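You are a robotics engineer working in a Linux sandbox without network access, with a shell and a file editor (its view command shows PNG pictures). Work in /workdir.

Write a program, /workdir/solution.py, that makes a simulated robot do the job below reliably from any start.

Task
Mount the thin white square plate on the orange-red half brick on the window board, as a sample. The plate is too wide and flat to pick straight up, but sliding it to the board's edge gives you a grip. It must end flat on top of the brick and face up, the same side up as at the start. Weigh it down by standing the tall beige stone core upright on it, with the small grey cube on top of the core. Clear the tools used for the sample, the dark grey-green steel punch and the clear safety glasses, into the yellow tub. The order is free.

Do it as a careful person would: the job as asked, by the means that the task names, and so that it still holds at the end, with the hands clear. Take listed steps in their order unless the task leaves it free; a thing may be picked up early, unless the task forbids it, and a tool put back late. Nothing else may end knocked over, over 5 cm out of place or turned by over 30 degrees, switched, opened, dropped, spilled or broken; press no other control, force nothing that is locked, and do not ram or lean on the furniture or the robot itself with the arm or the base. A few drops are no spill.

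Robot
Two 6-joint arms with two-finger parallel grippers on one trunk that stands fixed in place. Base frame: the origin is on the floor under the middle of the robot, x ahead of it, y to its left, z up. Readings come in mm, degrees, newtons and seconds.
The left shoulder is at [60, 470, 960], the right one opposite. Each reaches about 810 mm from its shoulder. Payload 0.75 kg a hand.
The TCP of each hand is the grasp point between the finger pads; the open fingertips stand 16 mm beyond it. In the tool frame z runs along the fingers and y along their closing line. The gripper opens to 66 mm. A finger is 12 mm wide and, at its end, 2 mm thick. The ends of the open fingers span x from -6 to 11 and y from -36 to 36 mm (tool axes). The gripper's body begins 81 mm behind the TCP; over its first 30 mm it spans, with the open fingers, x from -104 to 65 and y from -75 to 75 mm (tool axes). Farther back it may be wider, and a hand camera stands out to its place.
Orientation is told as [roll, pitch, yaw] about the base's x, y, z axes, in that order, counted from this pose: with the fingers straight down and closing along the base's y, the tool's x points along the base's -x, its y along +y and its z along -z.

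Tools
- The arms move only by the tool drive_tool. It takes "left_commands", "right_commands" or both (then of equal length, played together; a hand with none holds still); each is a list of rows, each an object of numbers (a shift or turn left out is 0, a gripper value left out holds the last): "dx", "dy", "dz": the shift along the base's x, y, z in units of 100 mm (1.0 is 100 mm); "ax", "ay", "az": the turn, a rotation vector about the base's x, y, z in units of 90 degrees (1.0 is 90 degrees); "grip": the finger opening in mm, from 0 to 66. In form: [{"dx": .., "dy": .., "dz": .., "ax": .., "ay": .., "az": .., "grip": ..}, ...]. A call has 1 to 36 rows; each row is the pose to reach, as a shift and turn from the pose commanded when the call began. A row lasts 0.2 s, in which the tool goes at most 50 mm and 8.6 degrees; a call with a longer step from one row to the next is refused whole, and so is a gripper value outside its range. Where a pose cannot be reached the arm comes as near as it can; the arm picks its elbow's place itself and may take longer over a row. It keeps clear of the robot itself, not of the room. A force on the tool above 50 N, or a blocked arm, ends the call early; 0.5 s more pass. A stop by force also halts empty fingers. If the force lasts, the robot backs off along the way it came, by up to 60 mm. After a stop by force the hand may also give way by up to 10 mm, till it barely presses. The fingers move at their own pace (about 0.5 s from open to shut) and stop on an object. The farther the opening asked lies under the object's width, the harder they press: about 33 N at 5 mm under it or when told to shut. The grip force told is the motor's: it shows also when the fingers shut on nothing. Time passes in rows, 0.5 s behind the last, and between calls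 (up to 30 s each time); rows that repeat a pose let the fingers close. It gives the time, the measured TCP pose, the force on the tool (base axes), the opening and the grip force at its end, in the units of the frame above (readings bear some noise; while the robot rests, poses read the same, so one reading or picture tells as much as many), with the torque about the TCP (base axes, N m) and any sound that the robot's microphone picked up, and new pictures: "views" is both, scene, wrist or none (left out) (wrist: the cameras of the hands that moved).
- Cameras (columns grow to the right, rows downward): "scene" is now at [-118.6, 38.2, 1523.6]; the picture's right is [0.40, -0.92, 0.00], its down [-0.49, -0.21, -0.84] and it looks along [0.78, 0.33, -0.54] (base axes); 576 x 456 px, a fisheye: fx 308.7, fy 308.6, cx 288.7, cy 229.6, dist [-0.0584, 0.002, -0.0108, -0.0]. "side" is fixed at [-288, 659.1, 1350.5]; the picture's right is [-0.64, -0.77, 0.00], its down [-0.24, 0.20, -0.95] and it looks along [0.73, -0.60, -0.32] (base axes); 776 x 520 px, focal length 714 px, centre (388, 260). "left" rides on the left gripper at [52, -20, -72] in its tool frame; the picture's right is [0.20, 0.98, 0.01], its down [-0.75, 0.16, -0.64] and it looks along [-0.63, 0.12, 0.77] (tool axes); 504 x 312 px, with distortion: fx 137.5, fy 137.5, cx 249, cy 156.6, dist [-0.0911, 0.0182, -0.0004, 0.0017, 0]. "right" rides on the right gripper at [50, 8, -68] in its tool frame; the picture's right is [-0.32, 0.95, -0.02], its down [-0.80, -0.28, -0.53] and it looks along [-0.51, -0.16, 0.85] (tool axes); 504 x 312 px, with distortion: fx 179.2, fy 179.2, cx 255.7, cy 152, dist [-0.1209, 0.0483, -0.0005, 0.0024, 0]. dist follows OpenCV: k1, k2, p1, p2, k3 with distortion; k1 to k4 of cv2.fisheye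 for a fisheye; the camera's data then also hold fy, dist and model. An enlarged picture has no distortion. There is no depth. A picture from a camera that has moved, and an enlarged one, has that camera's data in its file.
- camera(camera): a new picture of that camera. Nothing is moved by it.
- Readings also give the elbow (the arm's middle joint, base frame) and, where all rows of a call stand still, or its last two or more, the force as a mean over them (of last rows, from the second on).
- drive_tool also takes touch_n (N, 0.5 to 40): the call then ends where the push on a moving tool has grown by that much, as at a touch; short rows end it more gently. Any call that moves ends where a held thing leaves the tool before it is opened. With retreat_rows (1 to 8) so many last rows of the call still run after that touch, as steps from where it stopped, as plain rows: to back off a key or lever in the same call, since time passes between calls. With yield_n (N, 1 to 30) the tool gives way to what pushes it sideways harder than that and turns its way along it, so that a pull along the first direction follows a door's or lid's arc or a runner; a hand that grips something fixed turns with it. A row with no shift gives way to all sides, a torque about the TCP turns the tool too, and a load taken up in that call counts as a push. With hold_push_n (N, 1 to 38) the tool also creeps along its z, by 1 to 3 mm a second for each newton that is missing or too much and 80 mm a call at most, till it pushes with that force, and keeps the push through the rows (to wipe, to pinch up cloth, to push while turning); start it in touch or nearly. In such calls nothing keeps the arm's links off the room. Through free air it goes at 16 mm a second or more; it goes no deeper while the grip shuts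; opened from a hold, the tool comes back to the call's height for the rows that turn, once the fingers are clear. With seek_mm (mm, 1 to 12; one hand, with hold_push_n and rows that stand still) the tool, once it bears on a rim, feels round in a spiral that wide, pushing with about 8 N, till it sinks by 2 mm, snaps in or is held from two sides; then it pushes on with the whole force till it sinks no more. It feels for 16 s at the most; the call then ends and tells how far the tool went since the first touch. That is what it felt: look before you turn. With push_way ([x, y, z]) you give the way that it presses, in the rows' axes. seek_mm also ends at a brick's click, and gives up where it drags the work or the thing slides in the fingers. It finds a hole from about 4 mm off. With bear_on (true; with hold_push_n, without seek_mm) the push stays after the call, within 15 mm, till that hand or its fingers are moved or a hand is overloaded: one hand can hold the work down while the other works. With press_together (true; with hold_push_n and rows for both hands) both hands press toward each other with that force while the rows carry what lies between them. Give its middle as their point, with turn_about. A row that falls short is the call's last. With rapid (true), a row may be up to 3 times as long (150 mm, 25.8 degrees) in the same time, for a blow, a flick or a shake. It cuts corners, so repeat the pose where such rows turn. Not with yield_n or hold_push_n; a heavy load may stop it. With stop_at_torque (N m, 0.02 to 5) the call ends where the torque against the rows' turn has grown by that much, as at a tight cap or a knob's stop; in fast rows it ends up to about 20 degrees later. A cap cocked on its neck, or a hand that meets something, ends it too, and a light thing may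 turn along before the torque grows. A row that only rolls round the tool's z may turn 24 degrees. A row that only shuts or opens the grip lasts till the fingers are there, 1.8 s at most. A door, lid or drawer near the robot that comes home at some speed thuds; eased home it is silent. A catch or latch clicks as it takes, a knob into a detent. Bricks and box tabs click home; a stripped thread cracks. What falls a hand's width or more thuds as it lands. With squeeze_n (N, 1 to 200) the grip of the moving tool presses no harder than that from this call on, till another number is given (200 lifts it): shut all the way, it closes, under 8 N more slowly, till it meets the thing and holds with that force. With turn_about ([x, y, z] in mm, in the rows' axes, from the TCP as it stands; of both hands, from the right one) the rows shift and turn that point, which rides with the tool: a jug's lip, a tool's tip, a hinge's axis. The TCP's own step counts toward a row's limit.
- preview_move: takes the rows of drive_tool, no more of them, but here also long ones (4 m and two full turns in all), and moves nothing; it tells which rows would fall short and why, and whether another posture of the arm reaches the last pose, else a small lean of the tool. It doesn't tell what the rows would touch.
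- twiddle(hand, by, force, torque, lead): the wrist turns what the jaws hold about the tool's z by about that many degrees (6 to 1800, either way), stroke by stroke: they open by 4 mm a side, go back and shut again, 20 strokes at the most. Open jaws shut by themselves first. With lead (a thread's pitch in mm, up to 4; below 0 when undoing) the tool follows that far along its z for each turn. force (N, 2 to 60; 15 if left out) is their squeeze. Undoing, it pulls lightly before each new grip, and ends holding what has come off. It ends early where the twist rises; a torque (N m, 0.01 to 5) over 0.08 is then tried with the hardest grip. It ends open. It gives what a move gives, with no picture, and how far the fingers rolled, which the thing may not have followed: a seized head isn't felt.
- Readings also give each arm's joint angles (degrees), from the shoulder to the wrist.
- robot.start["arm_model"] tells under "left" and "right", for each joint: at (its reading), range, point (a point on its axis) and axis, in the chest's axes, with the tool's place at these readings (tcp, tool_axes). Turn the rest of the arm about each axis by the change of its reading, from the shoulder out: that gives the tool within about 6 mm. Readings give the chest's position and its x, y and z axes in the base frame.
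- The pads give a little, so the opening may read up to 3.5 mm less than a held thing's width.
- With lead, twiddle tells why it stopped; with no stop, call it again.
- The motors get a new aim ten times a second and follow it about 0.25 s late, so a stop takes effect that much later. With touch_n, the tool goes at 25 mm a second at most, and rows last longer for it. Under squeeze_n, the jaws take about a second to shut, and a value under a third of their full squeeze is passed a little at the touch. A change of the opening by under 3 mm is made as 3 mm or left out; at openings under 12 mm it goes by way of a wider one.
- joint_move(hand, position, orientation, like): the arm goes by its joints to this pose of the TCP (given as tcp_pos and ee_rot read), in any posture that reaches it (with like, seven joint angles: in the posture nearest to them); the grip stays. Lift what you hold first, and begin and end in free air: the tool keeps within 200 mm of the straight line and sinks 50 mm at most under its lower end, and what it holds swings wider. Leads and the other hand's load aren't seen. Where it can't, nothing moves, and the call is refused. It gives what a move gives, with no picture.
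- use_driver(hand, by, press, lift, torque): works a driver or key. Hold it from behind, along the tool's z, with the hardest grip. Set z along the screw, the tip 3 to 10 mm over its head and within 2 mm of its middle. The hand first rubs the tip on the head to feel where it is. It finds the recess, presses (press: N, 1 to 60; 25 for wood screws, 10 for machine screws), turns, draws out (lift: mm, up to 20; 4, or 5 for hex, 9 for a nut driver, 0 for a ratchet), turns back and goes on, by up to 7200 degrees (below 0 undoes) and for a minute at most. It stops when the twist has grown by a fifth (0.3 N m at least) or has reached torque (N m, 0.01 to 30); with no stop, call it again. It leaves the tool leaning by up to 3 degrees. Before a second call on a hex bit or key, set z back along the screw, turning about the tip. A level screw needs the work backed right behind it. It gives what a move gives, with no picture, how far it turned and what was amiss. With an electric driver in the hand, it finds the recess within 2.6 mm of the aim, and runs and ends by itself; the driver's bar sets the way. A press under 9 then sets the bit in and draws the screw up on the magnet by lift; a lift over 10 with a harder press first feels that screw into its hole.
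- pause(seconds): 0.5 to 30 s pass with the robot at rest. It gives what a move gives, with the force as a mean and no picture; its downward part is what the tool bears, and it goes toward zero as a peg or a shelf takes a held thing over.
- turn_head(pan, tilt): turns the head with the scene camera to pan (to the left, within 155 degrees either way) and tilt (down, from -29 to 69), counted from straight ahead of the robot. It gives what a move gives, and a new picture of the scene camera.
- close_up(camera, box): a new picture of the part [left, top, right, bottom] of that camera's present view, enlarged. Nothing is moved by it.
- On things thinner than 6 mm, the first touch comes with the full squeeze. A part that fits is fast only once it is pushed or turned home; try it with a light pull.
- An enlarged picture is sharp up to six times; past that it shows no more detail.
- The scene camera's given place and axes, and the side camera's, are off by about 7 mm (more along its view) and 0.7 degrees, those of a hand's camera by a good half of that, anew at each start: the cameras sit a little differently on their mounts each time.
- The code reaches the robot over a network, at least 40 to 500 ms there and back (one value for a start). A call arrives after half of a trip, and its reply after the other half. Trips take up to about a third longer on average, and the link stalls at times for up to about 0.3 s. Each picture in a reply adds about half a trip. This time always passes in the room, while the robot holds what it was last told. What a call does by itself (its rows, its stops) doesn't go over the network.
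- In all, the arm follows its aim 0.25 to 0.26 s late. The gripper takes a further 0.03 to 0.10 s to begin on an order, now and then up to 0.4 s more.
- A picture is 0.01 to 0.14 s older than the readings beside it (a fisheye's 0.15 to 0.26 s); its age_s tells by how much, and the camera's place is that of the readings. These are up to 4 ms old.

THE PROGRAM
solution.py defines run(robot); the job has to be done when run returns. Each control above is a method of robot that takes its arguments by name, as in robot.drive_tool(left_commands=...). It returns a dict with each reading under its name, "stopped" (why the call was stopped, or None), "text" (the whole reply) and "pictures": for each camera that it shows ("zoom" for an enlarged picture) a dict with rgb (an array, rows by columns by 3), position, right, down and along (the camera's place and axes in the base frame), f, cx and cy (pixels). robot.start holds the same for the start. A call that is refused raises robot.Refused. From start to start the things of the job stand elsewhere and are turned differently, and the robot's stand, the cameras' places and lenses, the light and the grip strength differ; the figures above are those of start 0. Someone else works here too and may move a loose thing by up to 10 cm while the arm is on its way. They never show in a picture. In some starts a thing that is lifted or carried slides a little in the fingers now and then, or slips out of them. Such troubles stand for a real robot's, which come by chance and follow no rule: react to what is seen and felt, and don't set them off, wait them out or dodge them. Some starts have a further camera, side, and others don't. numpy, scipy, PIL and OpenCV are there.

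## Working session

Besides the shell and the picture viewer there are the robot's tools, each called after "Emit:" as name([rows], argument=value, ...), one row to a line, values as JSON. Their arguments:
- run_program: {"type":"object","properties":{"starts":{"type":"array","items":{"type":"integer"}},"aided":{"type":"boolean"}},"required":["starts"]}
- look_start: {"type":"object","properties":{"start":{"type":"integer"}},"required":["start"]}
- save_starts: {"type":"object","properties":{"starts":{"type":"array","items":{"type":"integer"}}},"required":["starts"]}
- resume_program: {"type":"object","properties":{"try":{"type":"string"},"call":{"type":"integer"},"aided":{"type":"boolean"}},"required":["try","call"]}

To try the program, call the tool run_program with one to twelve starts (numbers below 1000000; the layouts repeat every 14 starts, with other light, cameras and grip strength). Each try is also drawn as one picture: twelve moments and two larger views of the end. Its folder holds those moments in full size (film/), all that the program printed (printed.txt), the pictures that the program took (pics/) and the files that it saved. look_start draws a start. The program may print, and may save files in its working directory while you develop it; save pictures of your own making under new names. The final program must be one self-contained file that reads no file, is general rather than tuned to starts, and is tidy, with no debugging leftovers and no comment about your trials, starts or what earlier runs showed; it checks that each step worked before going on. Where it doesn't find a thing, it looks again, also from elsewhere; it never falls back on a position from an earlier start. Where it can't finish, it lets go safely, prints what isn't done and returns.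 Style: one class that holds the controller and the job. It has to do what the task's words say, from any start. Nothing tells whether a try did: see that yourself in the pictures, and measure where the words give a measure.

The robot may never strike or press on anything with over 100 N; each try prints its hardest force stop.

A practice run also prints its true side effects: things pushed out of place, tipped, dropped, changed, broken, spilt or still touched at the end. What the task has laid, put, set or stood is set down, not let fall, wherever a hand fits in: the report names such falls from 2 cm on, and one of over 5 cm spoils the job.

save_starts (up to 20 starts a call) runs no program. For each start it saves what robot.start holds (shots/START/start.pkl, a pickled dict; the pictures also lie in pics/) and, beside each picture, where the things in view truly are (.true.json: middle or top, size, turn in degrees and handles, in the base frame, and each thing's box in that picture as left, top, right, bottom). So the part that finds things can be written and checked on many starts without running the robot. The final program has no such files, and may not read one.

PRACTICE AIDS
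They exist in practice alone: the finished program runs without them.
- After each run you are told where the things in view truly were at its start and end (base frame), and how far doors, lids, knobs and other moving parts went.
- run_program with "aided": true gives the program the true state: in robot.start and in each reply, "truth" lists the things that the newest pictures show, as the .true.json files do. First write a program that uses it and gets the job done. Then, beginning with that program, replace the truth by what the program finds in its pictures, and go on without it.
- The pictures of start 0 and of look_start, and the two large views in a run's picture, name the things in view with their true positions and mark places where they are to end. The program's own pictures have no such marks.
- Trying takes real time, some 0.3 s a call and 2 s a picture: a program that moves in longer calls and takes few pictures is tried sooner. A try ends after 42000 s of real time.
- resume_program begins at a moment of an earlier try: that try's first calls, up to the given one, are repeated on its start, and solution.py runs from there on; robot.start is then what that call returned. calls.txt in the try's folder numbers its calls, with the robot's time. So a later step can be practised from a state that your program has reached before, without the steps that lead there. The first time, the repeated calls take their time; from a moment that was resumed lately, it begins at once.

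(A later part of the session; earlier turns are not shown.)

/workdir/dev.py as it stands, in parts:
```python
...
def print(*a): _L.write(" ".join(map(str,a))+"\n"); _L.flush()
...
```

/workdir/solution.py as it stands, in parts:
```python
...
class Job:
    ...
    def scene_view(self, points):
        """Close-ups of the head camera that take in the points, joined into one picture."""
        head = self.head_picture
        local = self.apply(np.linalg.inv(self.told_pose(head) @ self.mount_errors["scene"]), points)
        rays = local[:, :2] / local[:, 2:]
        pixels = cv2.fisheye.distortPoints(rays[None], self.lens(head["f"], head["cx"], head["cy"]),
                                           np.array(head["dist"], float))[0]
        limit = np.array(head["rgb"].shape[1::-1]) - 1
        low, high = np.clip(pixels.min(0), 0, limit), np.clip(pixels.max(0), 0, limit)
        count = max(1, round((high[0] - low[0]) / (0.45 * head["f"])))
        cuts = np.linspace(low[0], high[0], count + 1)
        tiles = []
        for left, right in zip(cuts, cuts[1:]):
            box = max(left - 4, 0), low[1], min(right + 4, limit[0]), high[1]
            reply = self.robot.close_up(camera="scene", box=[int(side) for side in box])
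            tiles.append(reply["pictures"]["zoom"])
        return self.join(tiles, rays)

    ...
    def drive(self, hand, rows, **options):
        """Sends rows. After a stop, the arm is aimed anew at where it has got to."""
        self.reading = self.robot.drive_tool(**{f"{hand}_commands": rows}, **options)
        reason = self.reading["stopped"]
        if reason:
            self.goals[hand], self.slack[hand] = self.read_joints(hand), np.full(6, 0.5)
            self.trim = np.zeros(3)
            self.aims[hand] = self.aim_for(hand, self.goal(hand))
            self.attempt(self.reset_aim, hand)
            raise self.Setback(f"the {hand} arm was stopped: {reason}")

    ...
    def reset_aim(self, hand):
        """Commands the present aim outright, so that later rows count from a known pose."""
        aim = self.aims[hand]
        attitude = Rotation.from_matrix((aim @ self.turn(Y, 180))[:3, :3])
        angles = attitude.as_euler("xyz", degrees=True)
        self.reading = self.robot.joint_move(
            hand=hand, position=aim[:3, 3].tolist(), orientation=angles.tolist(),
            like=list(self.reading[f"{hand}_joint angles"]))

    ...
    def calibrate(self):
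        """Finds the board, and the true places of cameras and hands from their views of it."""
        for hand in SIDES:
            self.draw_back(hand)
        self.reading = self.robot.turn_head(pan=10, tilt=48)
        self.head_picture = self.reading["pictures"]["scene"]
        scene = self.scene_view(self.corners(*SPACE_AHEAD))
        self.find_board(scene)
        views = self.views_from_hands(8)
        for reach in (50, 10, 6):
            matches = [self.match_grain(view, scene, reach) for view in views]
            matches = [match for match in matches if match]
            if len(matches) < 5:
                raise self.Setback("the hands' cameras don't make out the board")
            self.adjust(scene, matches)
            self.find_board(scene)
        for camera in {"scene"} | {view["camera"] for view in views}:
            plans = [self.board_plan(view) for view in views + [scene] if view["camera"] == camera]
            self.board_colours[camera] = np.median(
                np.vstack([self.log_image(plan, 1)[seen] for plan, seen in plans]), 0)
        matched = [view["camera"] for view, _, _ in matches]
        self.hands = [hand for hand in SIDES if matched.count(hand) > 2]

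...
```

View /workdir/v/end028.png

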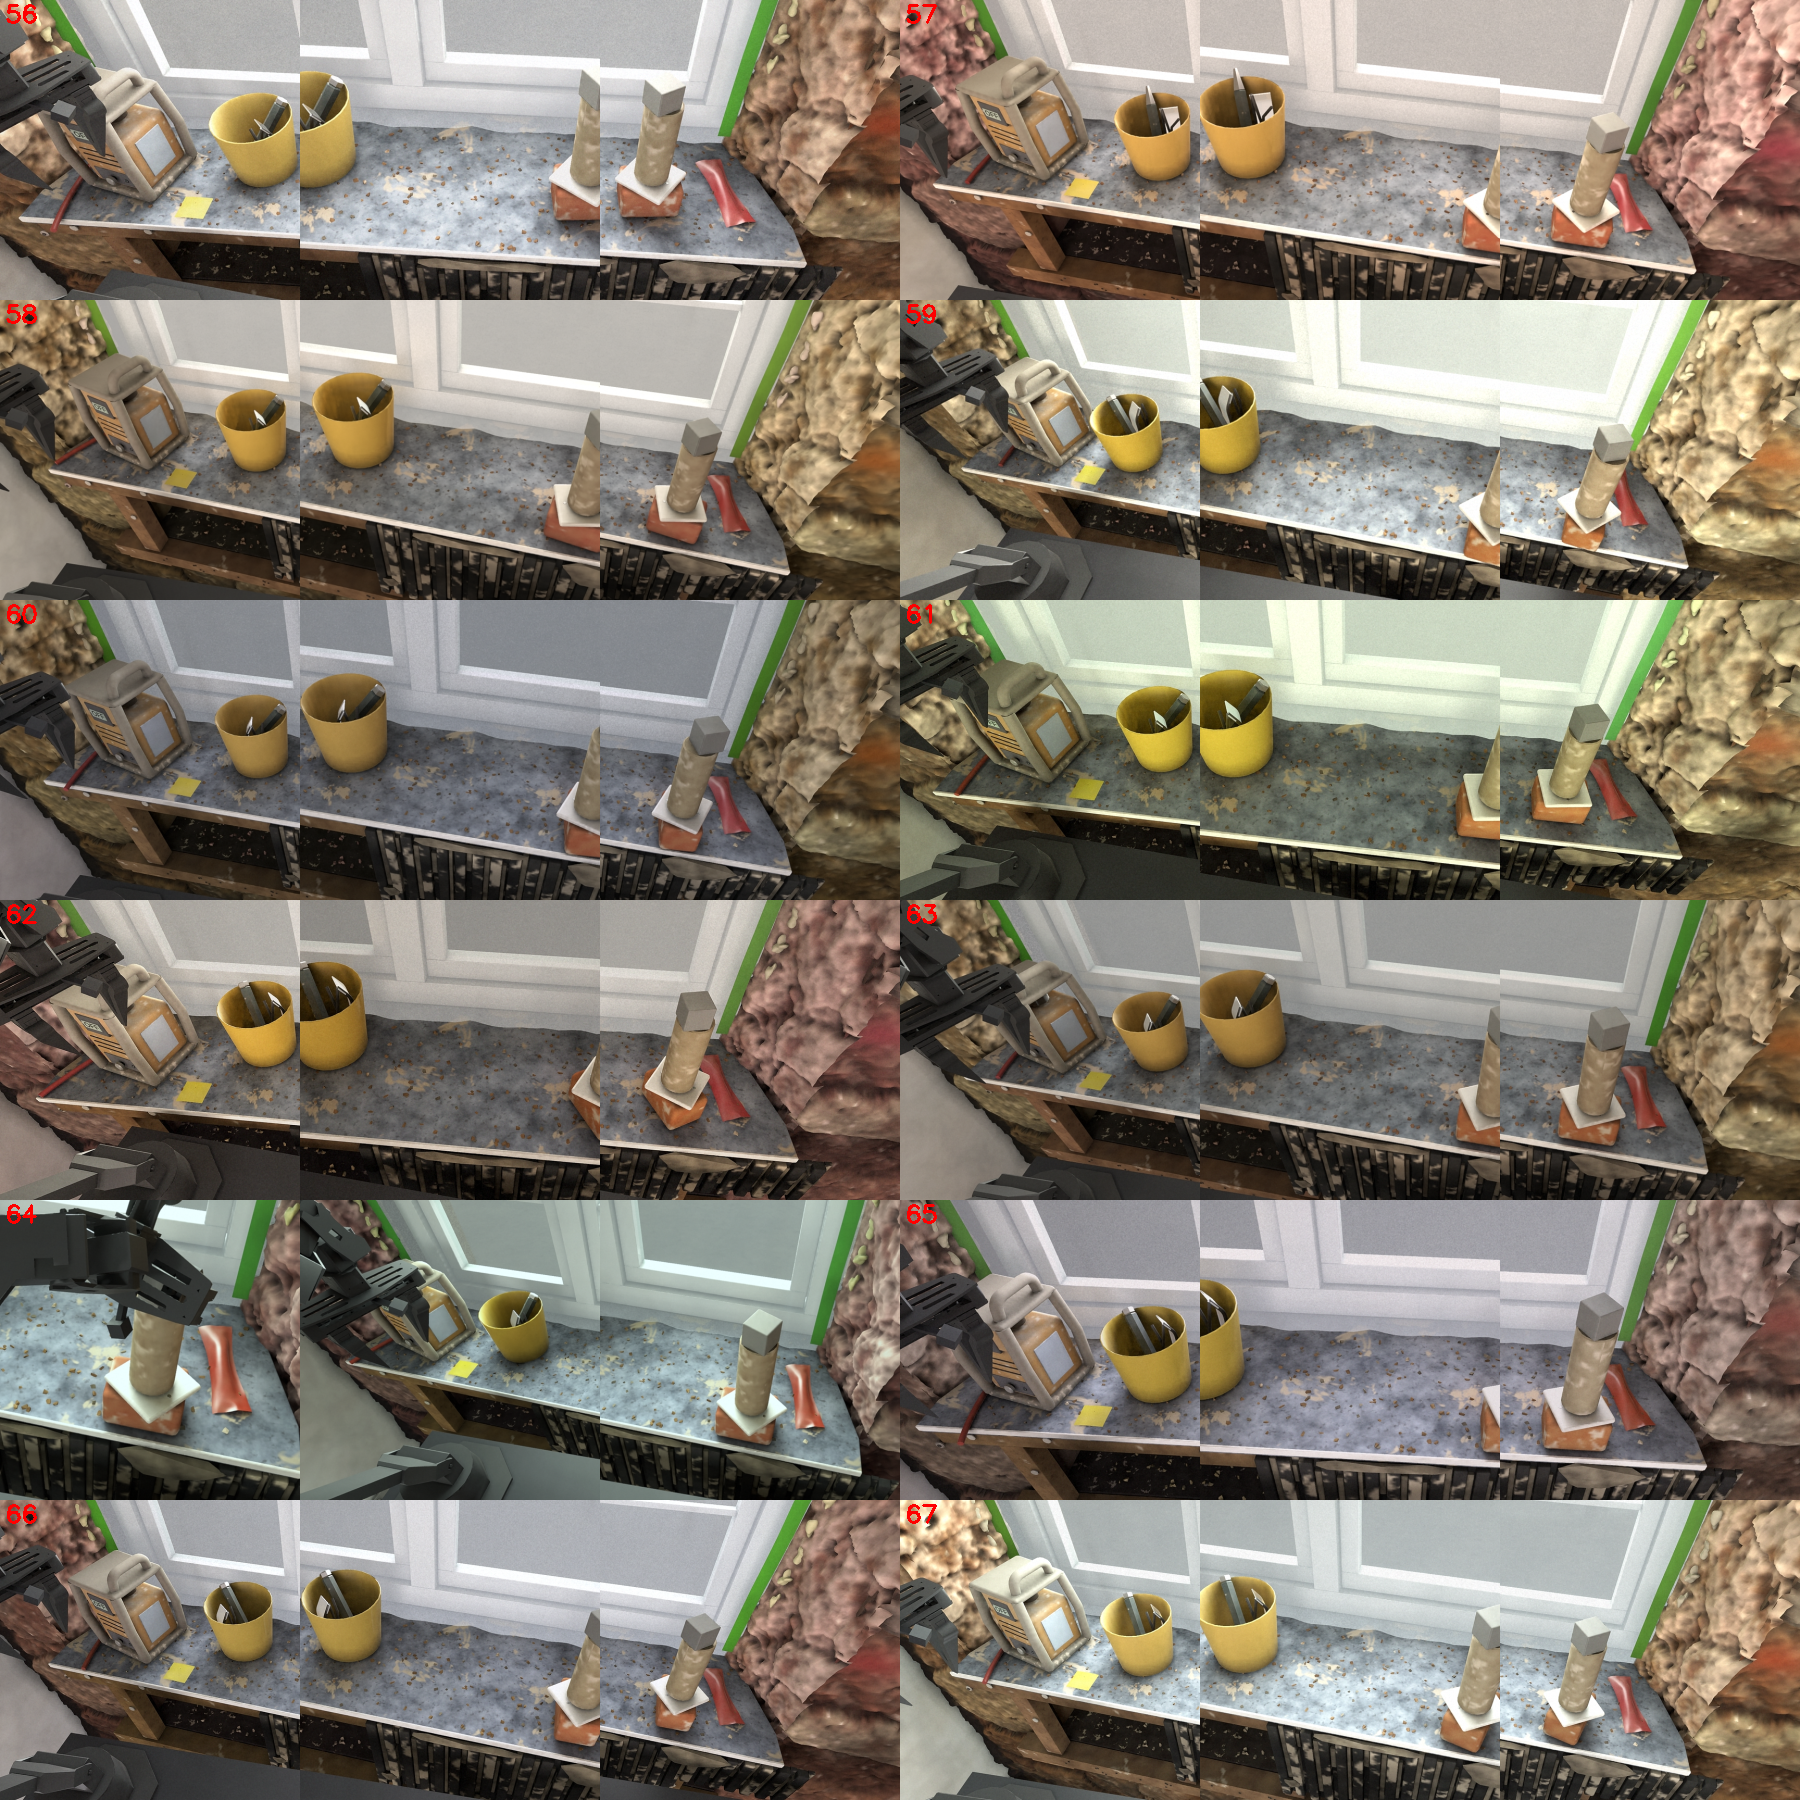

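```bash
cd /workdir && cmp solution.py solution_028.py && cmp solution.py runs/028_start64/solution.py && echo same
cat > stops.py <<'E'
"""stops.py out.png RUN... : pictures before and after each stop (a joint_move followed by a drive, after calibration)."""
import sys,glob,cv2,numpy as np
rows=[]
for r in sys.argv[2:]:
    C=[l.split() for l in open(f'runs/{r}/calls.txt')]; k=[c[3] for c in C]
    P=[p for p in sorted(glob.glob(f'runs/{r}/pics/*.png'),key=lambda p:int(p.split('/')[-1].split('_')[0])) if not p.split('/')[-1].startswith('000')]
    at=[i for i,x in enumerate(k) if x in('camera','close_up','turn_head')]
    assert len(at)==len(P),(len(at),len(P))
    for i in range(58,len(k)-1):
        if k[i]=='joint_move' and k[i+1]=='drive_tool':
            n=np.searchsorted(at,i); print(r,'call',i,C[i][1],[p.split('/')[-1] for p in P[n-2:n+3]])
            im=np.hstack([cv2.resize(cv2.imread(p),(320,320),interpolation=cv2.INTER_AREA) for p in P[n-2:n+3]])
            cv2.putText(im,f'{r} call {i}',(5,22),0,0.7,(0,0,255),2); rows.append(im)
cv2.imwrite(sys.argv[1],np.vstack(rows))
E
python stops.py v/stops028.png 028_start57 028_start64 028_start65
```

```text
same
028_start57 call 177 437.6 ['204_zoom.png', '205_left.png', '213_zoom.png', '214_zoom.png', '215_zoom.png']
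028_start64 call 243 657.5 ['277_zoom.png', '278_left.png', '288_zoom.png', '289_zoom.png', '290_left.png']
028_start64 call 284 752.3 ['322_zoom.png', '323_left.png', '331_zoom.png', '332_zoom.png', '336_zoom.png']
028_start65 call 76 226.4 ['093_zoom.png', '094_left.png', '104_zoom.png', '105_zoom.png', '106_zoom.png']
```

View /workdir/v/stops028.png

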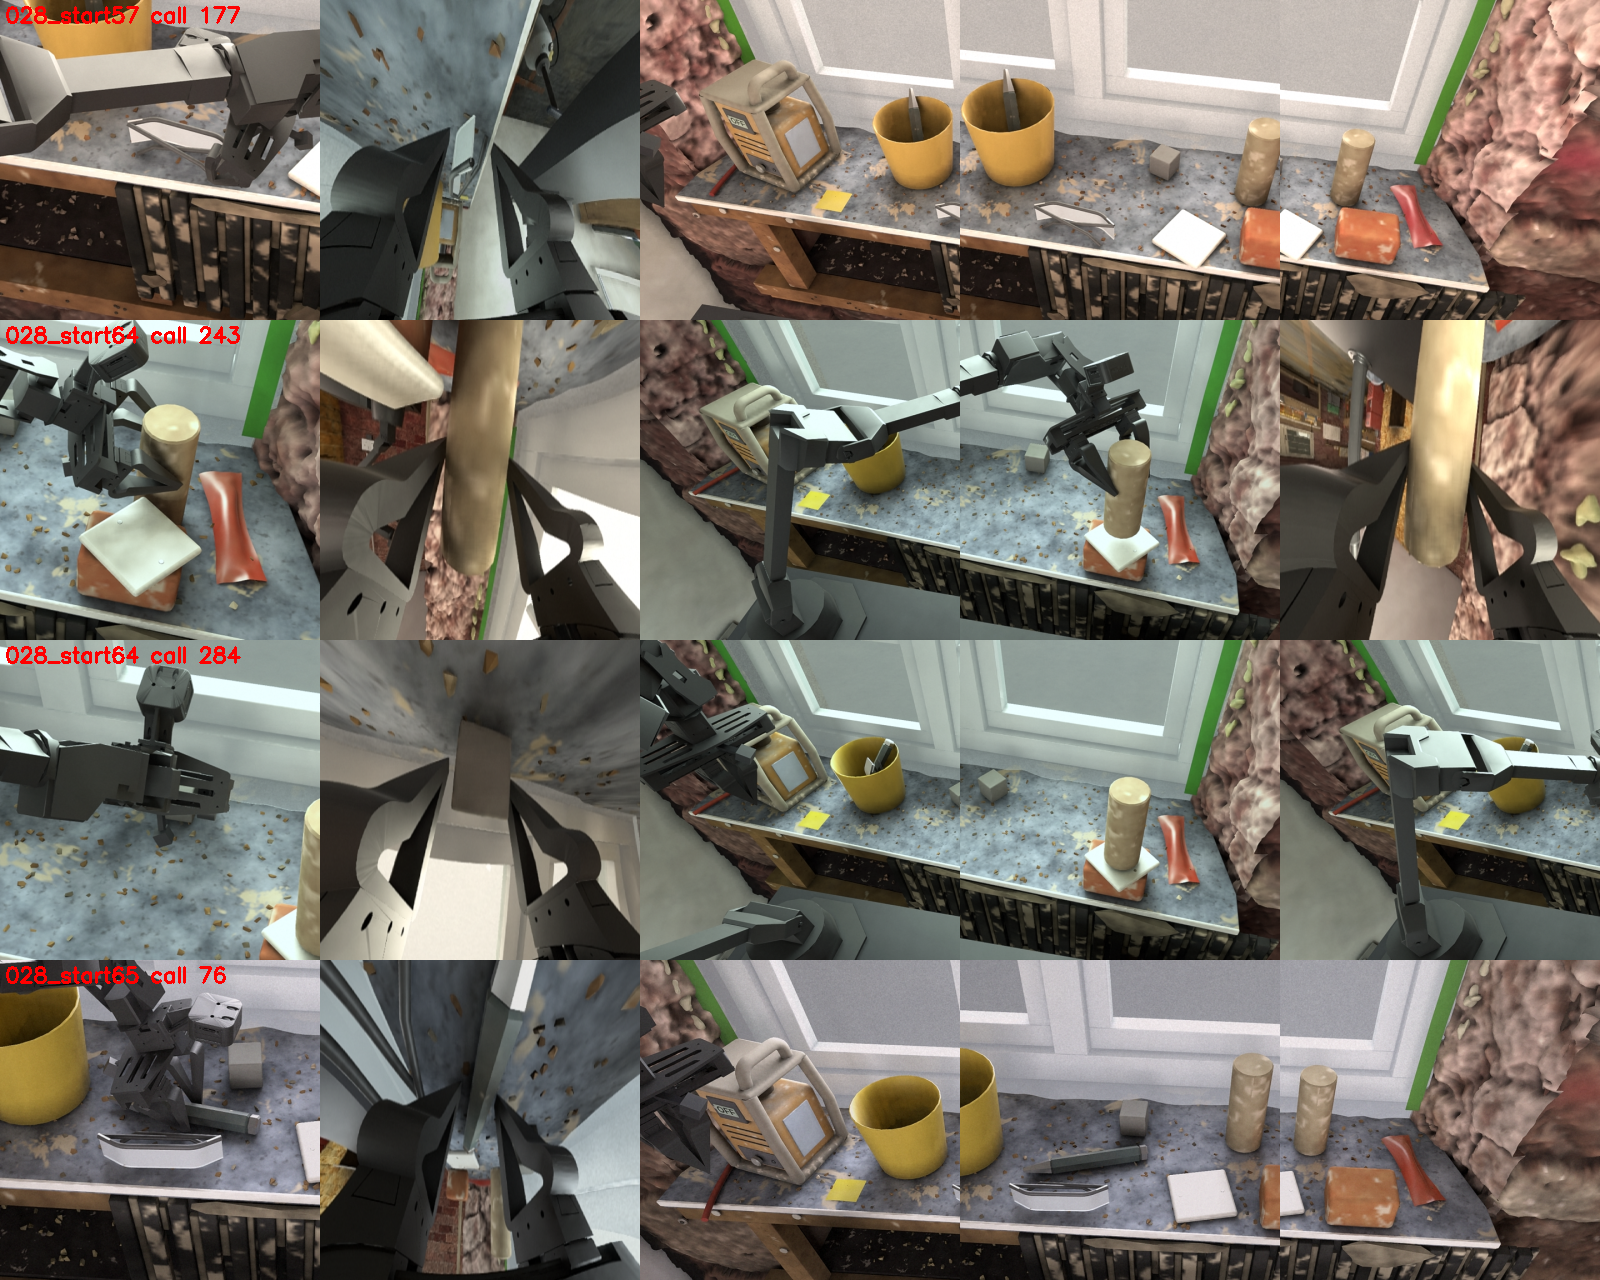

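Emit:
run_program(starts=[68,69,70000,70015,70030,70045,70060,70075,70104,70122,70138,70153], aided=false)

```text
start 68: the program ran to its end; ended at 852 s after 396 calls; force stops 0; side effects: none; picture: runs/029_start68/film.png
truly, at the start (base frame, mm): safety glasses middle [364.0, 93.0, 881.0], turned 96.0 degrees; rinsing tub middle [507.0, 348.0, 927.0], turned -109.0 degrees; masonry punch middle [432.0, 142.0, 873.0], turned -81.0 degrees; blank face plate middle [492.0, -38.0, 867.0], turned -10.0 degrees; half brick middle [401.0, -154.0, 893.0], turned 75.0 degrees; stone core middle [517.0, -176.0, 935.0], turned 109.0 degrees; cement mortar cube middle [505.0, 189.0, 882.0], turned 150.0 degrees; scrap of red barrier tape middle [434.0, -249.0, 868.0], its own corners [[355.0, -236.0, 862.0], [363.0, -287.0, 866.0], [514.0, -262.0, 864.0], [506.0, -213.0, 862.0]], 81% lying open
truly, at the end (base frame, mm): safety glasses middle [481.0, 371.0, 932.0], turned 65.0 degrees; rinsing tub middle [505.0, 345.0, 927.0], turned -111.0 degrees; masonry punch middle [509.0, 349.0, 936.0], turned 48.0 degrees; blank face plate middle [403.0, -155.0, 929.0], turned -45.0 degrees; half brick middle [401.0, -154.0, 893.0], turned 75.0 degrees; stone core middle [400.0, -153.0, 1006.0], turned 104.0 degrees; cement mortar cube middle [391.0, -155.0, 1098.0], turned 43.0 degrees; yellow card middle [398.0, 442.0, 863.0], its own corners [[376.0, 471.0, 862.0], [371.0, 416.0, 862.0], [421.0, 412.0, 862.0], [425.0, 467.0, 862.0]], 100% lying open; laser level middle [495.0, 569.0, 983.0], turned -109.0 degrees
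truly, parts that move: laser level head turns from 0 (shut) to 360 (open) degrees: 0 at the start, 0 to 0 on the way, 0 at the end; laser level power button slides from 0 (shut) to 3 (open) mm: -0 at the start, -0 to -0 on the way, -0 at the end; front window right casement turns from 0 (shut) to 75 (open) degrees: 0 at the start, 0 to 0 on the way, 0 at the end; front window left casement turns from 0 (shut) to 75 (open) degrees: 0 at the start, 0 to 0 on the way, 0 at the end
Setback: something is in the left hand's way
Setback: the left arm was stopped: stopped in row 8 (left hand): the held thing left the tool; the commanded pose is now the measured one
Setback: the cube can't be set down as it is held
Setback: the cube can't be set down as it is held
Setback: the cube can't be set down as it is held
Setback: the left arm has no clear way
Setback: the left arm has no clear way
The job is done.

start 69: the program ran to its end; ended at 733 s after 328 calls; force stops 0; side effects: none; picture: runs/029_start69/film.png
truly, at the start (base frame, mm): safety glasses middle [353.0, 160.0, 889.0], turned 91.0 degrees; rinsing tub middle [402.0, 403.0, 935.0], turned -94.0 degrees; masonry punch middle [412.0, 207.0, 880.0], turned -90.0 degrees; blank face plate middle [476.0, 84.0, 874.0], turned -138.0 degrees; half brick middle [390.0, -51.0, 901.0], turned -84.0 degrees; stone core middle [543.0, -18.0, 942.0], turned 0.0 degrees; cement mortar cube middle [473.0, 234.0, 890.0], turned 119.0 degrees; yellow card middle [301.0, 510.0, 871.0], its own corners [[273.0, 534.0, 870.0], [279.0, 480.0, 870.0], [329.0, 485.0, 870.0], [323.0, 540.0, 870.0]], 100% lying open; scrap of red barrier tape middle [469.0, -161.0, 875.0], its own corners [[389.0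, -164.0, 870.0], [407.0, -212.0, 874.0], [550.0, -159.0, 872.0], [533.0, -112.0, 870.0]], 81% lying open
truly, at the end (base frame, mm): safety glasses middle [440.0, 387.0, 940.0], turned 38.0 degrees; rinsing tub middle [409.0, 401.0, 935.0], turned -91.0 degrees; masonry punch middle [413.0, 405.0, 943.0], turned 53.0 degrees; blank face plate middle [387.0, -53.0, 936.0], turned -137.0 degrees; half brick middle [390.0, -51.0, 901.0], turned -84.0 degrees; stone core middle [388.0, -52.0, 1013.0], turned -46.0 degrees; cement mortar cube middle [383.0, -48.0, 1106.0], turned 28.0 degrees; yellow card middle [301.0, 510.0, 871.0], its own corners [[273.0, 534.0, 870.0], [279.0, 480.0, 870.0], [329.0, 485.0, 870.0], [323.0, 540.0, 870.0]], 100% lying open; laser level middle [372.0, 653.0, 990.0], turned -98.0 degrees; offcut of red cord middle [353.0, 766.0, 875.0]
truly, parts that move: laser level head turns from 0 (shut) to 360 (open) degrees: 0 at the start, 0 to 0 on the way, 0 at the end; laser level power button slides from 0 (shut) to 3 (open) mm: -0 at the start, -0 to -0 on the way, -0 at the end; front window right casement turns from 0 (shut) to 75 (open) degrees: 0 at the start, 0 to 0 on the way, 0 at the end; front window left casement turns from 0 (shut) to 75 (open) degrees: 0 at the start, 0 to 0 on the way, 0 at the end
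The job is done.

start 70000: the program ran to its end; ended at 761 s after 335 calls; force stops 0; side effects: none; picture: runs/029_start70000/film.png
truly, at the start (base frame, mm): safety glasses middle [344.0, 154.0, 880.0], turned 96.0 degrees; rinsing tub middle [445.0, 423.0, 926.0], turned 28.0 degrees; masonry punch middle [404.0, 220.0, 871.0], turned -83.0 degrees; blank face plate middle [518.0, 65.0, 865.0], turned -113.0 degrees; half brick middle [387.0, -49.0, 892.0], turned 11.0 degrees; stone core middle [559.0, -54.0, 933.0], turned 47.0 degrees; cement mortar cube middle [481.0, 289.0, 881.0], turned 73.0 degrees; yellow card middle [314.0, 513.0, 862.0], its own corners [[286.0, 537.0, 861.0], [293.0, 483.0, 861.0], [342.0, 489.0, 861.0], [336.0, 543.0, 861.0]], 100% lying open
truly, at the end (base frame, mm): safety glasses middle [426.0, 393.0, 931.0], turned -62.0 degrees; rinsing tub middle [445.0, 422.0, 926.0], turned 29.0 degrees; masonry punch middle [448.0, 417.0, 934.0], turned -41.0 degrees; blank face plate middle [389.0, -51.0, 927.0], turned -139.0 degrees; half brick middle [387.0, -49.0, 892.0], turned 11.0 degrees; stone core middle [388.0, -52.0, 1004.0], turned 1.0 degrees; cement mortar cube middle [385.0, -51.0, 1097.0], turned -60.0 degrees; laser level head middle [389.0, 657.0, 1016.0], turned to 0.0 degrees (shut 0.0, open 360.0); yellow card middle [314.0, 513.0, 862.0], its own corners [[286.0, 537.0, 861.0], [293.0, 483.0, 861.0], [342.0, 489.0, 861.0], [336.0, 543.0, 861.0]], 100% lying open; laser level power button middle [317.0, 666.0, 903.0], slid to -0.0 (shut 0.0, open 3.0); laser level middle [384.0, 657.0, 981.0], turned -97.0 degrees; offcut of red cord middle [323.0, 763.0, 866.0]
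truly, parts that move: laser level head turns from 0 (shut) to 360 (open) degrees: 0 at the start, 0 to 0 on the way, 0 at the end; laser level power button slides from 0 (shut) to 3 (open) mm: -0 at the start, -0 to -0 on the way, -0 at the end; front window right casement turns from 0 (shut) to 75 (open) degrees: 0 at the start, 0 to 0 on the way, 0 at the end; front window left casement turns from 0 (shut) to 75 (open) degrees: 0 at the start, 0 to 0 on the way, 0 at the end
The job is done.

start 70015: the program ran to its end; ended at 819 s after 356 calls; force stops 0; side effects: none; picture: runs/029_start70015/film.png
truly, at the start (base frame, mm): safety glasses middle [396.0, 186.0, 884.0], turned 80.0 degrees; rinsing tub middle [529.0, 323.0, 930.0], turned -107.0 degrees; masonry punch middle [452.0, 172.0, 876.0], turned -92.0 degrees; blank face plate middle [405.0, 6.0, 870.0], turned 151.0 degrees; half brick middle [401.0, -122.0, 896.0], turned -1.0 degrees; stone core middle [521.0, -89.0, 938.0], turned -143.0 degrees; cement mortar cube middle [557.0, 64.0, 885.0], turned -24.0 degrees; scrap of red barrier tape middle [494.0, -219.0, 871.0], its own corners [[413.0, -211.0, 865.0], [425.0, -261.0, 869.0], [574.0, -227.0, 868.0], [563.0, -179.0, 865.0]], 81% lying open
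truly, at the end (base frame, mm): safety glasses middle [499.0, 308.0, 935.0], turned 114.0 degrees; rinsing tub middle [529.0, 320.0, 930.0], turned -109.0 degrees; masonry punch middle [534.0, 316.0, 939.0], turned -69.0 degrees; blank face plate middle [407.0, -123.0, 932.0], turned 131.0 degrees; half brick middle [401.0, -122.0, 896.0], turned -1.0 degrees; stone core middle [405.0, -121.0, 1009.0], turned 169.0 degrees; cement mortar cube middle [400.0, -118.0, 1101.0], turned -58.0 degrees; yellow card middle [414.0, 468.0, 866.0], its own corners [[390.0, 496.0, 865.0], [388.0, 441.0, 865.0], [438.0, 440.0, 865.0], [440.0, 495.0, 866.0]], 100% lying open; laser level middle [503.0, 601.0, 986.0], turned -105.0 degrees
truly, parts that move: laser level head turns from 0 (shut) to 360 (open) degrees: 0 at the start, 0 to 0 on the way, 0 at the end; laser level power button slides from 0 (shut) to 3 (open) mm: -0 at the start, -0 to -0 on the way, -0 at the end; front window right casement turns from 0 (shut) to 75 (open) degrees: 0 at the start, 0 to 0 on the way, 0 at the end; front window left casement turns from 0 (shut) to 75 (open) degrees: 0 at the start, 0 to 0 on the way, 0 at the end
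Setback: the left arm was stopped: stopped in row 5 (left hand): the held thing left the tool; the commanded pose is now the measured one
The job is done.

start 70030: the program ran to its end; ended at 777 s after 339 calls; force stops 0; side effects: none; picture: runs/029_start70030/film.png
truly, at the start (base frame, mm): safety glasses middle [384.0, 218.0, 876.0], turned -112.0 degrees; rinsing tub middle [515.0, 309.0, 922.0], turned -99.0 degrees; masonry punch middle [428.0, 149.0, 867.0], turned -112.0 degrees; blank face plate middle [489.0, -25.0, 862.0], turned -85.0 degrees; half brick middle [368.0, -117.0, 888.0], turned 167.0 degrees; stone core middle [475.0, -135.0, 929.0], turned -166.0 degrees; cement mortar cube middle [554.0, 79.0, 877.0], turned 101.0 degrees; scrap of red barrier tape middle [446.0, -229.0, 863.0], its own corners [[366.0, -217.0, 857.0], [375.0, -268.0, 861.0], [525.0, -242.0, 859.0], [518.0, -193.0, 857.0]], 81% lying open
truly, at the end (base frame, mm): safety glasses middle [485.0, 290.0, 927.0], turned -69.0 degrees; rinsing tub middle [512.0, 309.0, 922.0], turned -102.0 degrees; masonry punch middle [516.0, 304.0, 931.0], turned -59.0 degrees; blank face plate middle [371.0, -118.0, 923.0], turned -81.0 degrees; half brick middle [368.0, -117.0, 888.0], turned 167.0 degrees; stone core middle [370.0, -116.0, 1001.0], turned -170.0 degrees; cement mortar cube middle [366.0, -115.0, 1093.0], turned 30.0 degrees; yellow card middle [408.0, 461.0, 858.0], its own corners [[385.0, 490.0, 857.0], [381.0, 436.0, 857.0], [431.0, 432.0, 857.0], [435.0, 486.0, 857.0]], 100% lying open; laser level middle [505.0, 588.0, 978.0], turned -109.0 degrees
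truly, parts that move: laser level head turns from 0 (shut) to 360 (open) degrees: 0 at the start, 0 to 0 on the way, 0 at the end; laser level power button slides from 0 (shut) to 3 (open) mm: -0 at the start, -0 to -0 on the way, -0 at the end; front window left casement turns from 0 (shut) to 75 (open) degrees: 0 at the start, 0 to 0 on the way, 0 at the end; front window right casement turns from 0 (shut) to 75 (open) degrees: 0 at the start, 0 to 0 on the way, 0 at the end
Setback: something has been moved
The job is done.

start 70045: the program ran to its end; ended at 857 s after 349 calls; force stops 0; side effects: none; picture: runs/029_start70045/film.png
truly, at the start (base frame, mm): safety glasses middle [314.0, 172.0, 893.0], turned 91.0 degrees; rinsing tub middle [406.0, 395.0, 939.0], turned 3.0 degrees; masonry punch middle [371.0, 212.0, 884.0], turned 87.0 degrees; blank face plate middle [327.0, 18.0, 878.0], turned -112.0 degrees; half brick middle [294.0, -121.0, 905.0], turned 82.0 degrees; stone core middle [448.0, -110.0, 946.0], turned 95.0 degrees; cement mortar cube middle [483.0, 123.0, 894.0], turned 103.0 degrees; long batten middle [182.0, -1026.0, 987.0], turned -92.0 degrees
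truly, at the end (base frame, mm): safety glasses middle [443.0, 381.0, 944.0], turned -142.0 degrees; rinsing tub middle [414.0, 394.0, 939.0], turned 3.0 degrees; masonry punch middle [418.0, 398.0, 947.0], turned 52.0 degrees; blank face plate middle [300.0, -120.0, 940.0], turned -134.0 degrees; half brick middle [294.0, -121.0, 905.0], turned 82.0 degrees; stone core middle [297.0, -119.0, 1017.0], turned 108.0 degrees; cement mortar cube middle [298.0, -115.0, 1110.0], turned 19.0 degrees; yellow card middle [324.0, 476.0, 875.0], its own corners [[300.0, 504.0, 874.0], [298.0, 449.0, 874.0], [347.0, 447.0, 874.0], [350.0, 502.0, 874.0]], 100% lying open; laser level power button middle [350.0, 626.0, 916.0], slid to -0.0 (shut 0.0, open 3.0); laser level middle [415.0, 607.0, 994.0], turned -106.0 degrees; scrap of red barrier tape middle [392.0, -212.0, 879.0], its own corners [[312.0, -204.0, 874.0], [323.0, -254.0, 878.0], [472.0, -222.0, 876.0], [462.0, -173.0, 874.0]], 81% lying open; offcut of red cord middle [423.0, 703.0, 879.0]
truly, parts that move: laser level head turns from 0 (shut) to 360 (open) degrees: 0 at the start, 0 to 0 on the way, 0 at the end; laser level power button slides from 0 (shut) to 3 (open) mm: -0 at the start, -0 to -0 on the way, -0 at the end; front window left casement turns from 0 (shut) to 75 (open) degrees: 0 at the start, 0 to 0 on the way, 0 at the end; front window right casement turns from 0 (shut) to 75 (open) degrees: 0 at the start, 0 to 0 on the way, 0 at the end
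The job is done.

start 70060: the program ran to its end; ended at 821 s after 360 calls; force stops 0; side effects: none; picture: runs/029_start70060/film.png
truly, at the start (base frame, mm): safety glasses middle [393.0, 236.0, 892.0], turned 96.0 degrees; rinsing tub middle [518.0, 343.0, 938.0], turned -98.0 degrees; masonry punch middle [466.0, 181.0, 883.0], turned -71.0 degrees; blank face plate middle [457.0, 22.0, 877.0], turned 90.0 degrees; half brick middle [387.0, -102.0, 904.0], turned -87.0 degrees; stone core middle [505.0, -76.0, 945.0], turned 25.0 degrees; cement mortar cube middle [561.0, 205.0, 893.0], turned -90.0 degrees; long batten middle [272.0, -1017.0, 985.0], turned -92.0 degrees; yellow card middle [402.0, 485.0, 874.0], its own corners [[378.0, 513.0, 873.0], [376.0, 458.0, 873.0], [426.0, 457.0, 873.0], [428.0, 512.0, 873.0]], 100% lying open
truly, at the end (base frame, mm): safety glasses middle [484.0, 330.0, 943.0], turned 102.0 degrees; rinsing tub middle [518.0, 338.0, 938.0], turned -94.0 degrees; masonry punch middle [521.0, 334.0, 946.0], turned -67.0 degrees; blank face plate middle [388.0, -100.0, 939.0], turned 65.0 degrees; half brick middle [387.0, -102.0, 904.0], turned -87.0 degrees; stone core middle [387.0, -99.0, 1016.0], turned -22.0 degrees; cement mortar cube middle [389.0, -98.0, 1109.0], turned -149.0 degrees; yellow card middle [402.0, 485.0, 874.0], its own corners [[378.0, 513.0, 873.0], [376.0, 458.0, 873.0], [426.0, 457.0, 873.0], [428.0, 512.0, 873.0]], 100% lying open; laser level middle [492.0, 617.0, 993.0], turned -106.0 degrees
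truly, parts that move: laser level head turns from 0 (shut) to 360 (open) degrees: 0 at the start, 0 to 0 on the way, 0 at the end; laser level power button slides from 0 (shut) to 3 (open) mm: -0 at the start, -0 to -0 on the way, -0 at the end; front window left casement turns from 0 (shut) to 75 (open) degrees: 0 at the start, 0 to 0 on the way, 0 at the end; front window right casement turns from 0 (shut) to 75 (open) degrees: 0 at the start, 0 to 0 on the way, 0 at the end
The job is done.

start 70075: the program ran to its end; ended at 750 s after 337 calls; force stops 0; side effects: none; picture: runs/029_start70075/film.png
truly, at the start (base frame, mm): safety glasses middle [285.0, 139.0, 889.0], turned -90.0 degrees; rinsing tub middle [403.0, 314.0, 936.0], turned -96.0 degrees; masonry punch middle [349.0, 145.0, 881.0], turned -91.0 degrees; blank face plate middle [411.0, -14.0, 875.0], turned -158.0 degrees; half brick middle [327.0, -129.0, 901.0], turned -177.0 degrees; stone core middle [416.0, -133.0, 943.0], turned -8.0 degrees; cement mortar cube middle [430.0, 83.0, 890.0], turned -95.0 degrees; yellow card middle [272.0, 441.0, 871.0], its own corners [[246.0, 468.0, 871.0], [248.0, 413.0, 871.0], [298.0, 415.0, 871.0], [296.0, 470.0, 871.0]], 100% lying open
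truly, at the end (base frame, mm): safety glasses middle [368.0, 303.0, 940.0], turned -87.0 degrees; rinsing tub middle [403.0, 312.0, 936.0], turned -97.0 degrees; masonry punch middle [405.0, 307.0, 944.0], turned -71.0 degrees; blank face plate middle [326.0, -124.0, 937.0], turned -163.0 degrees; half brick middle [327.0, -129.0, 901.0], turned -177.0 degrees; stone core middle [328.0, -127.0, 1014.0], turned 0.0 degrees; cement mortar cube middle [324.0, -123.0, 1107.0], turned -160.0 degrees; laser level middle [351.0, 580.0, 991.0], turned -101.0 degrees; yellow card middle [272.0, 441.0, 871.0], its own corners [[246.0, 468.0, 871.0], [248.0, 413.0, 871.0], [298.0, 415.0, 871.0], [296.0, 470.0, 871.0]], 100% lying open; offcut of red cord middle [324.0, 697.0, 875.0]; scrap of red barrier tape middle [399.0, -238.0, 876.0], its own corners [[318.0, -236.0, 871.0], [333.0, -285.0, 875.0], [479.0, -241.0, 873.0], [465.0, -193.0, 871.0]], 81% lying open
truly, parts that move: laser level head turns from 0 (shut) to 360 (open) degrees: 0 at the start, 0 to 0 on the way, 0 at the end; laser level power button slides from 0 (shut) to 3 (open) mm: -0 at the start, -0 to -0 on the way, -0 at the end; front window left casement turns from 0 (shut) to 75 (open) degrees: 0 at the start, 0 to 0 on the way, 0 at the end; front window right casement turns from 0 (shut) to 75 (open) degrees: 0 at the start, 0 to 0 on the way, 0 at the end
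The job is done.

start 70104: the program ran to its end; ended at 1236 s after 517 calls; force stops 0; side effects: core sample tipped; half brick was pushed out of place; half brick hangs over the edge; picture: runs/029_start70104/film.png
truly, at the start (base frame, mm): safety glasses middle [286.0, 203.0, 884.0], turned -87.0 degrees; rinsing tub middle [402.0, 402.0, 930.0], turned 82.0 degrees; masonry punch middle [370.0, 221.0, 875.0], turned -82.0 degrees; blank face plate middle [365.0, 51.0, 870.0], turned 76.0 degrees; half brick middle [350.0, -81.0, 896.0], turned -55.0 degrees; stone core middle [477.0, -25.0, 938.0], turned -134.0 degrees; cement mortar cube middle [473.0, 127.0, 885.0], turned -126.0 degrees; long batten middle [302.0, -1007.0, 978.0], turned -85.0 degrees; front window right casement middle [595.0, 64.0, 1447.0], turned to 0.0 degrees (shut 0.0, open 75.0); yellow card middle [260.0, 501.0, 866.0], its own corners [[232.0, 526.0, 865.0], [237.0, 471.0, 865.0], [287.0, 475.0, 865.0], [282.0, 530.0, 865.0]], 100% lying open
truly, at the end (base frame, mm): safety glasses middle [423.0, 374.0, 935.0], turned 41.0 degrees; rinsing tub middle [405.0, 396.0, 930.0], turned 84.0 degrees; masonry punch middle [407.0, 401.0, 939.0], turned 39.0 degrees; blank face plate middle [289.0, -104.0, 932.0], turned 32.0 degrees; half brick middle [287.0, -105.0, 896.0], turned -79.0 degrees; stone core middle [289.0, -103.0, 1009.0], turned 24.0 degrees; cement mortar cube middle [287.0, -104.0, 1101.0], turned -164.0 degrees; yellow card middle [260.0, 501.0, 866.0], its own corners [[232.0, 526.0, 865.0], [237.0, 471.0, 865.0], [287.0, 475.0, 865.0], [282.0, 530.0, 865.0]], 100% lying open; laser level middle [334.0, 642.0, 986.0], turned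 -99.0 degrees; laser level power button middle [267.0, 653.0, 907.0], slid to -0.0 (shut 0.0, open 3.0); offcut of red cord middle [297.0, 759.0, 870.0]
truly, parts that move: front window right casement turns from 0 (shut) to 75 (open) degrees: 0 at the start, 0 to 0 on the way, 0 at the end; laser level head turns from 0 (shut) to 360 (open) degrees: 0 at the start, 0 to 0 on the way, 0 at the end; laser level power button slides from 0 (shut) to 3 (open) mm: -0 at the start, -0 to -0 on the way, -0 at the end; front window left casement turns from 0 (shut) to 75 (open) degrees: 0 at the start, 0 to 0 on the way, 0 at the end
Setback: the left arm was stopped: stopped in row 6 (left hand): the held thing left the tool; the commanded pose is now the measured one
Setback: something is in the right hand's way
Setback: no sign of the brick
The job is done.

start 70122: the program ran to its end; ended at 945 s after 431 calls; force stops 0; side effects: none; picture: runs/029_start70122/film.png
truly, at the start (base frame, mm): safety glasses middle [352.0, 98.0, 878.0], turned -90.0 degrees; rinsing tub middle [466.0, 304.0, 924.0], turned -167.0 degrees; masonry punch middle [414.0, 131.0, 869.0], turned -84.0 degrees; blank face plate middle [331.0, -41.0, 864.0], turned 158.0 degrees; half brick middle [339.0, -148.0, 890.0], turned 87.0 degrees; stone core middle [456.0, -32.0, 931.0], turned 6.0 degrees; cement mortar cube middle [507.0, 134.0, 879.0], turned -159.0 degrees; yellow card middle [351.0, 434.0, 860.0], its own corners [[328.0, 463.0, 859.0], [324.0, 408.0, 859.0], [374.0, 404.0, 859.0], [378.0, 459.0, 859.0]], 100% lying open; laser level head middle [451.0, 561.0, 1014.0], turned to 0.0 degrees (shut 0.0, open 360.0)
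truly, at the end (base frame, mm): safety glasses middle [400.0, 274.0, 929.0], turned 161.0 degrees; rinsing tub middle [429.0, 286.0, 924.0], turned -169.0 degrees; masonry punch middle [443.0, 288.0, 933.0], turned -57.0 degrees; blank face plate middle [343.0, -153.0, 926.0], turned 139.0 degrees; half brick middle [339.0, -148.0, 890.0], turned 87.0 degrees; stone core middle [347.0, -154.0, 1003.0], turned 0.0 degrees; cement mortar cube middle [341.0, -147.0, 1095.0], turned 122.0 degrees; yellow card middle [351.0, 434.0, 860.0], its own corners [[328.0, 463.0, 859.0], [324.0, 408.0, 859.0], [374.0, 404.0, 859.0], [378.0, 459.0, 859.0]], 100% lying open; laser level middle [446.0, 562.0, 980.0], turned -108.0 degrees; scrap of red barrier tape middle [398.0, -256.0, 865.0], its own corners [[318.0, -245.0, 859.0], [327.0, -295.0, 863.0], [477.0, -268.0, 861.0], [469.0, -219.0, 859.0]], 81% lying open; offcut of red cord middle [435.0, 665.0, 864.0]
truly, parts that move: laser level head turns from 0 (shut) to 360 (open) degrees: 0 at the start, 0 to 0 on the way, 0 at the end; laser level power button slides from 0 (shut) to 3 (open) mm: -0 at the start, -0 to -0 on the way, -0 at the end; front window left casement turns from 0 (shut) to 75 (open) degrees: 0 at the start, 0 to 0 on the way, 0 at the end; front window right casement turns from 0 (shut) to 75 (open) degrees: 0 at the start, 0 to 0 on the way, 0 at the end
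Setback: someone has moved the tub
Setback: the left arm was stopped: stopped in row 8 (left hand): the held thing left the tool; the commanded pose is now the measured one
The job is done.

start 70138: the program ran to its end; ended at 834 s after 364 calls; force stops 0; side effects: none; picture: runs/029_start70138/film.png
truly, at the start (base frame, mm): safety glasses middle [364.0, 93.0, 881.0], turned 96.0 degrees; rinsing tub middle [507.0, 348.0, 927.0], turned -109.0 degrees; masonry punch middle [432.0, 142.0, 873.0], turned -81.0 degrees; blank face plate middle [492.0, -38.0, 867.0], turned -10.0 degrees; half brick middle [401.0, -154.0, 893.0], turned 75.0 degrees; stone core middle [517.0, -176.0, 935.0], turned 109.0 degrees; cement mortar cube middle [505.0, 189.0, 882.0], turned 150.0 degrees; scrap of red barrier tape middle [434.0, -249.0, 868.0], its own corners [[355.0, -236.0, 862.0], [363.0, -287.0, 866.0], [514.0, -262.0, 864.0], [506.0, -213.0, 862.0]], 81% lying open
truly, at the end (base frame, mm): safety glasses middle [522.0, 315.0, 932.0], turned -21.0 degrees; rinsing tub middle [507.0, 345.0, 927.0], turned -107.0 degrees; masonry punch middle [518.0, 349.0, 938.0], turned -157.0 degrees; blank face plate middle [403.0, -156.0, 929.0], turned -41.0 degrees; half brick middle [401.0, -154.0, 893.0], turned 75.0 degrees; stone core middle [402.0, -155.0, 1006.0], turned 103.0 degrees; cement mortar cube middle [396.0, -153.0, 1098.0], turned 81.0 degrees; yellow card middle [398.0, 442.0, 863.0], its own corners [[376.0, 471.0, 862.0], [371.0, 416.0, 862.0], [421.0, 412.0, 862.0], [425.0, 467.0, 862.0]], 100% lying open; laser level middle [495.0, 569.0, 983.0], turned -109.0 degrees
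truly, parts that move: laser level head turns from 0 (shut) to 360 (open) degrees: 0 at the start, 0 to 0 on the way, 0 at the end; laser level power button slides from 0 (shut) to 3 (open) mm: -0 at the start, -0 to -0 on the way, -0 at the end; front window left casement turns from 0 (shut) to 75 (open) degrees: 0 at the start, 0 to 0 on the way, 0 at the end; front window right casement turns from 0 (shut) to 75 (open) degrees: 0 at the start, 0 to 0 on the way, 0 at the end
The job is done.

start 70153: the program ran to its end; ended at 797 s after 357 calls; force stops 0; side effects: none; picture: runs/029_start70153/film.png
truly, at the start (base frame, mm): safety glasses middle [353.0, 160.0, 889.0], turned 91.0 degrees; rinsing tub middle [402.0, 403.0, 935.0], turned -94.0 degrees; masonry punch middle [412.0, 207.0, 880.0], turned -90.0 degrees; blank face plate middle [476.0, 84.0, 874.0], turned -138.0 degrees; half brick middle [390.0, -51.0, 901.0], turned -84.0 degrees; stone core middle [543.0, -18.0, 942.0], turned 0.0 degrees; cement mortar cube middle [473.0, 234.0, 890.0], turned 119.0 degrees; yellow card middle [301.0, 510.0, 871.0], its own corners [[273.0, 534.0, 870.0], [279.0, 480.0, 870.0], [329.0, 485.0, 870.0], [323.0, 540.0, 870.0]], 100% lying open; laser level head middle [377.0, 652.0, 1025.0], turned to 0.0 degrees (shut 0.0, open 360.0); laser level middle [372.0, 653.0, 990.0], turned -98.0 degrees; scrap of red barrier tape middle [469.0, -161.0, 875.0], its own corners [[389.0, -164.0, 870.0], [407.0, -212.0, 874.0], [550.0, -159.0, 872.0], [533.0, -112.0, 870.0]], 81% lying open
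truly, at the end (base frame, mm): safety glasses middle [384.0, 429.0, 940.0], turned 62.0 degrees; rinsing tub middle [406.0, 404.0, 935.0], turned -93.0 degrees; masonry punch middle [409.0, 408.0, 943.0], turned 51.0 degrees; blank face plate middle [386.0, -50.0, 936.0], turned -159.0 degrees; half brick middle [390.0, -51.0, 901.0], turned -84.0 degrees; stone core middle [387.0, -50.0, 1013.0], turned -49.0 degrees; cement mortar cube middle [384.0, -47.0, 1106.0], turned 29.0 degrees; yellow card middle [301.0, 510.0, 871.0], its own corners [[273.0, 534.0, 870.0], [279.0, 480.0, 870.0], [329.0, 485.0, 870.0], [323.0, 540.0, 870.0]], 100% lying open; laser level power button middle [305.0, 662.0, 912.0], slid to -0.0 (shut 0.0, open 3.0); laser level middle [372.0, 653.0, 990.0], turned -98.0 degrees; offcut of red cord middle [353.0, 766.0, 875.0]
truly, parts that move: laser level head turns from 0 (shut) to 360 (open) degrees: 0 at the start, 0 to 0 on the way, 0 at the end; laser level power button slides from 0 (shut) to 3 (open) mm: -0 at the start, -0 to -0 on the way, -0 at the end; front window right casement turns from 0 (shut) to 75 (open) degrees: 0 at the start, 0 to 0 on the way, 0 at the end; front window left casement turns from 0 (shut) to 75 (open) degrees: 0 at the start, 0 to 0 on the way, 0 at the end
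Setback: someone has moved the plate
The job is done.
```

```bash
cd /workdir
cat > seq.py <<'E'
"""seq.py out.png RUN first last [size] : the program's pictures between two calls."""
import sys,glob,cv2,numpy as np
r=sys.argv[2]; a,b=int(sys.argv[3]),int(sys.argv[4]); S=int(sys.argv[5]) if sys.argv[5:] else 260; W=1560//S
C=[l.split() for l in open(f'runs/{r}/calls.txt')]
P=[p for p in sorted(glob.glob(f'runs/{r}/pics/*.png'),key=lambda p:int(p.split('/')[-1].split('_')[0])) if not p.split('/')[-1].startswith('000')]
at=[c for c in C if c[3] in('camera','close_up','turn_head')]
at=at[-len(P):]
ims=[]
for k,(c,p) in enumerate(zip(at,P)):
    nxt=k+1<len(at) and at[k+1][3]=='close_up' and int(at[k+1][0])==int(c[0])+1
    if a<=int(c[0])<=b and not (c[3]=='close_up' and nxt):
        im=cv2.resize(cv2.imread(p),(S,S),interpolation=cv2.INTER_AREA); cv2.putText(im,f'{c[0]} {c[1]}s',(5,18),0,0.55,(0,0,255),2); ims.append(im)
ims+=[0*ims[0]]*(-len(ims)%W)
cv2.imwrite(sys.argv[1],np.vstack([np.hstack(ims[i:i+W]) for i in range(0,len(ims),W)]))
E
python stops.py v/stops029.png 029_start68 029_start70015 029_start70104 029_start70122 | cut -c1-40; python seq.py v/seq.png 029_start70104 240 450
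```

```text
029_start68 call 343 755.9 ['383_zoom.pn
029_start70015 call 313 733.1 ['352_zoom
029_start70104 call 80 196.7 ['097_zoom.
029_start70104 call 357 804.4 ['397_left
029_start70104 call 378 899.9 ['420_left
029_start70104 call 389 945.5 ['428_righ
029_start70122 call 386 854.6 ['429_zoom
```

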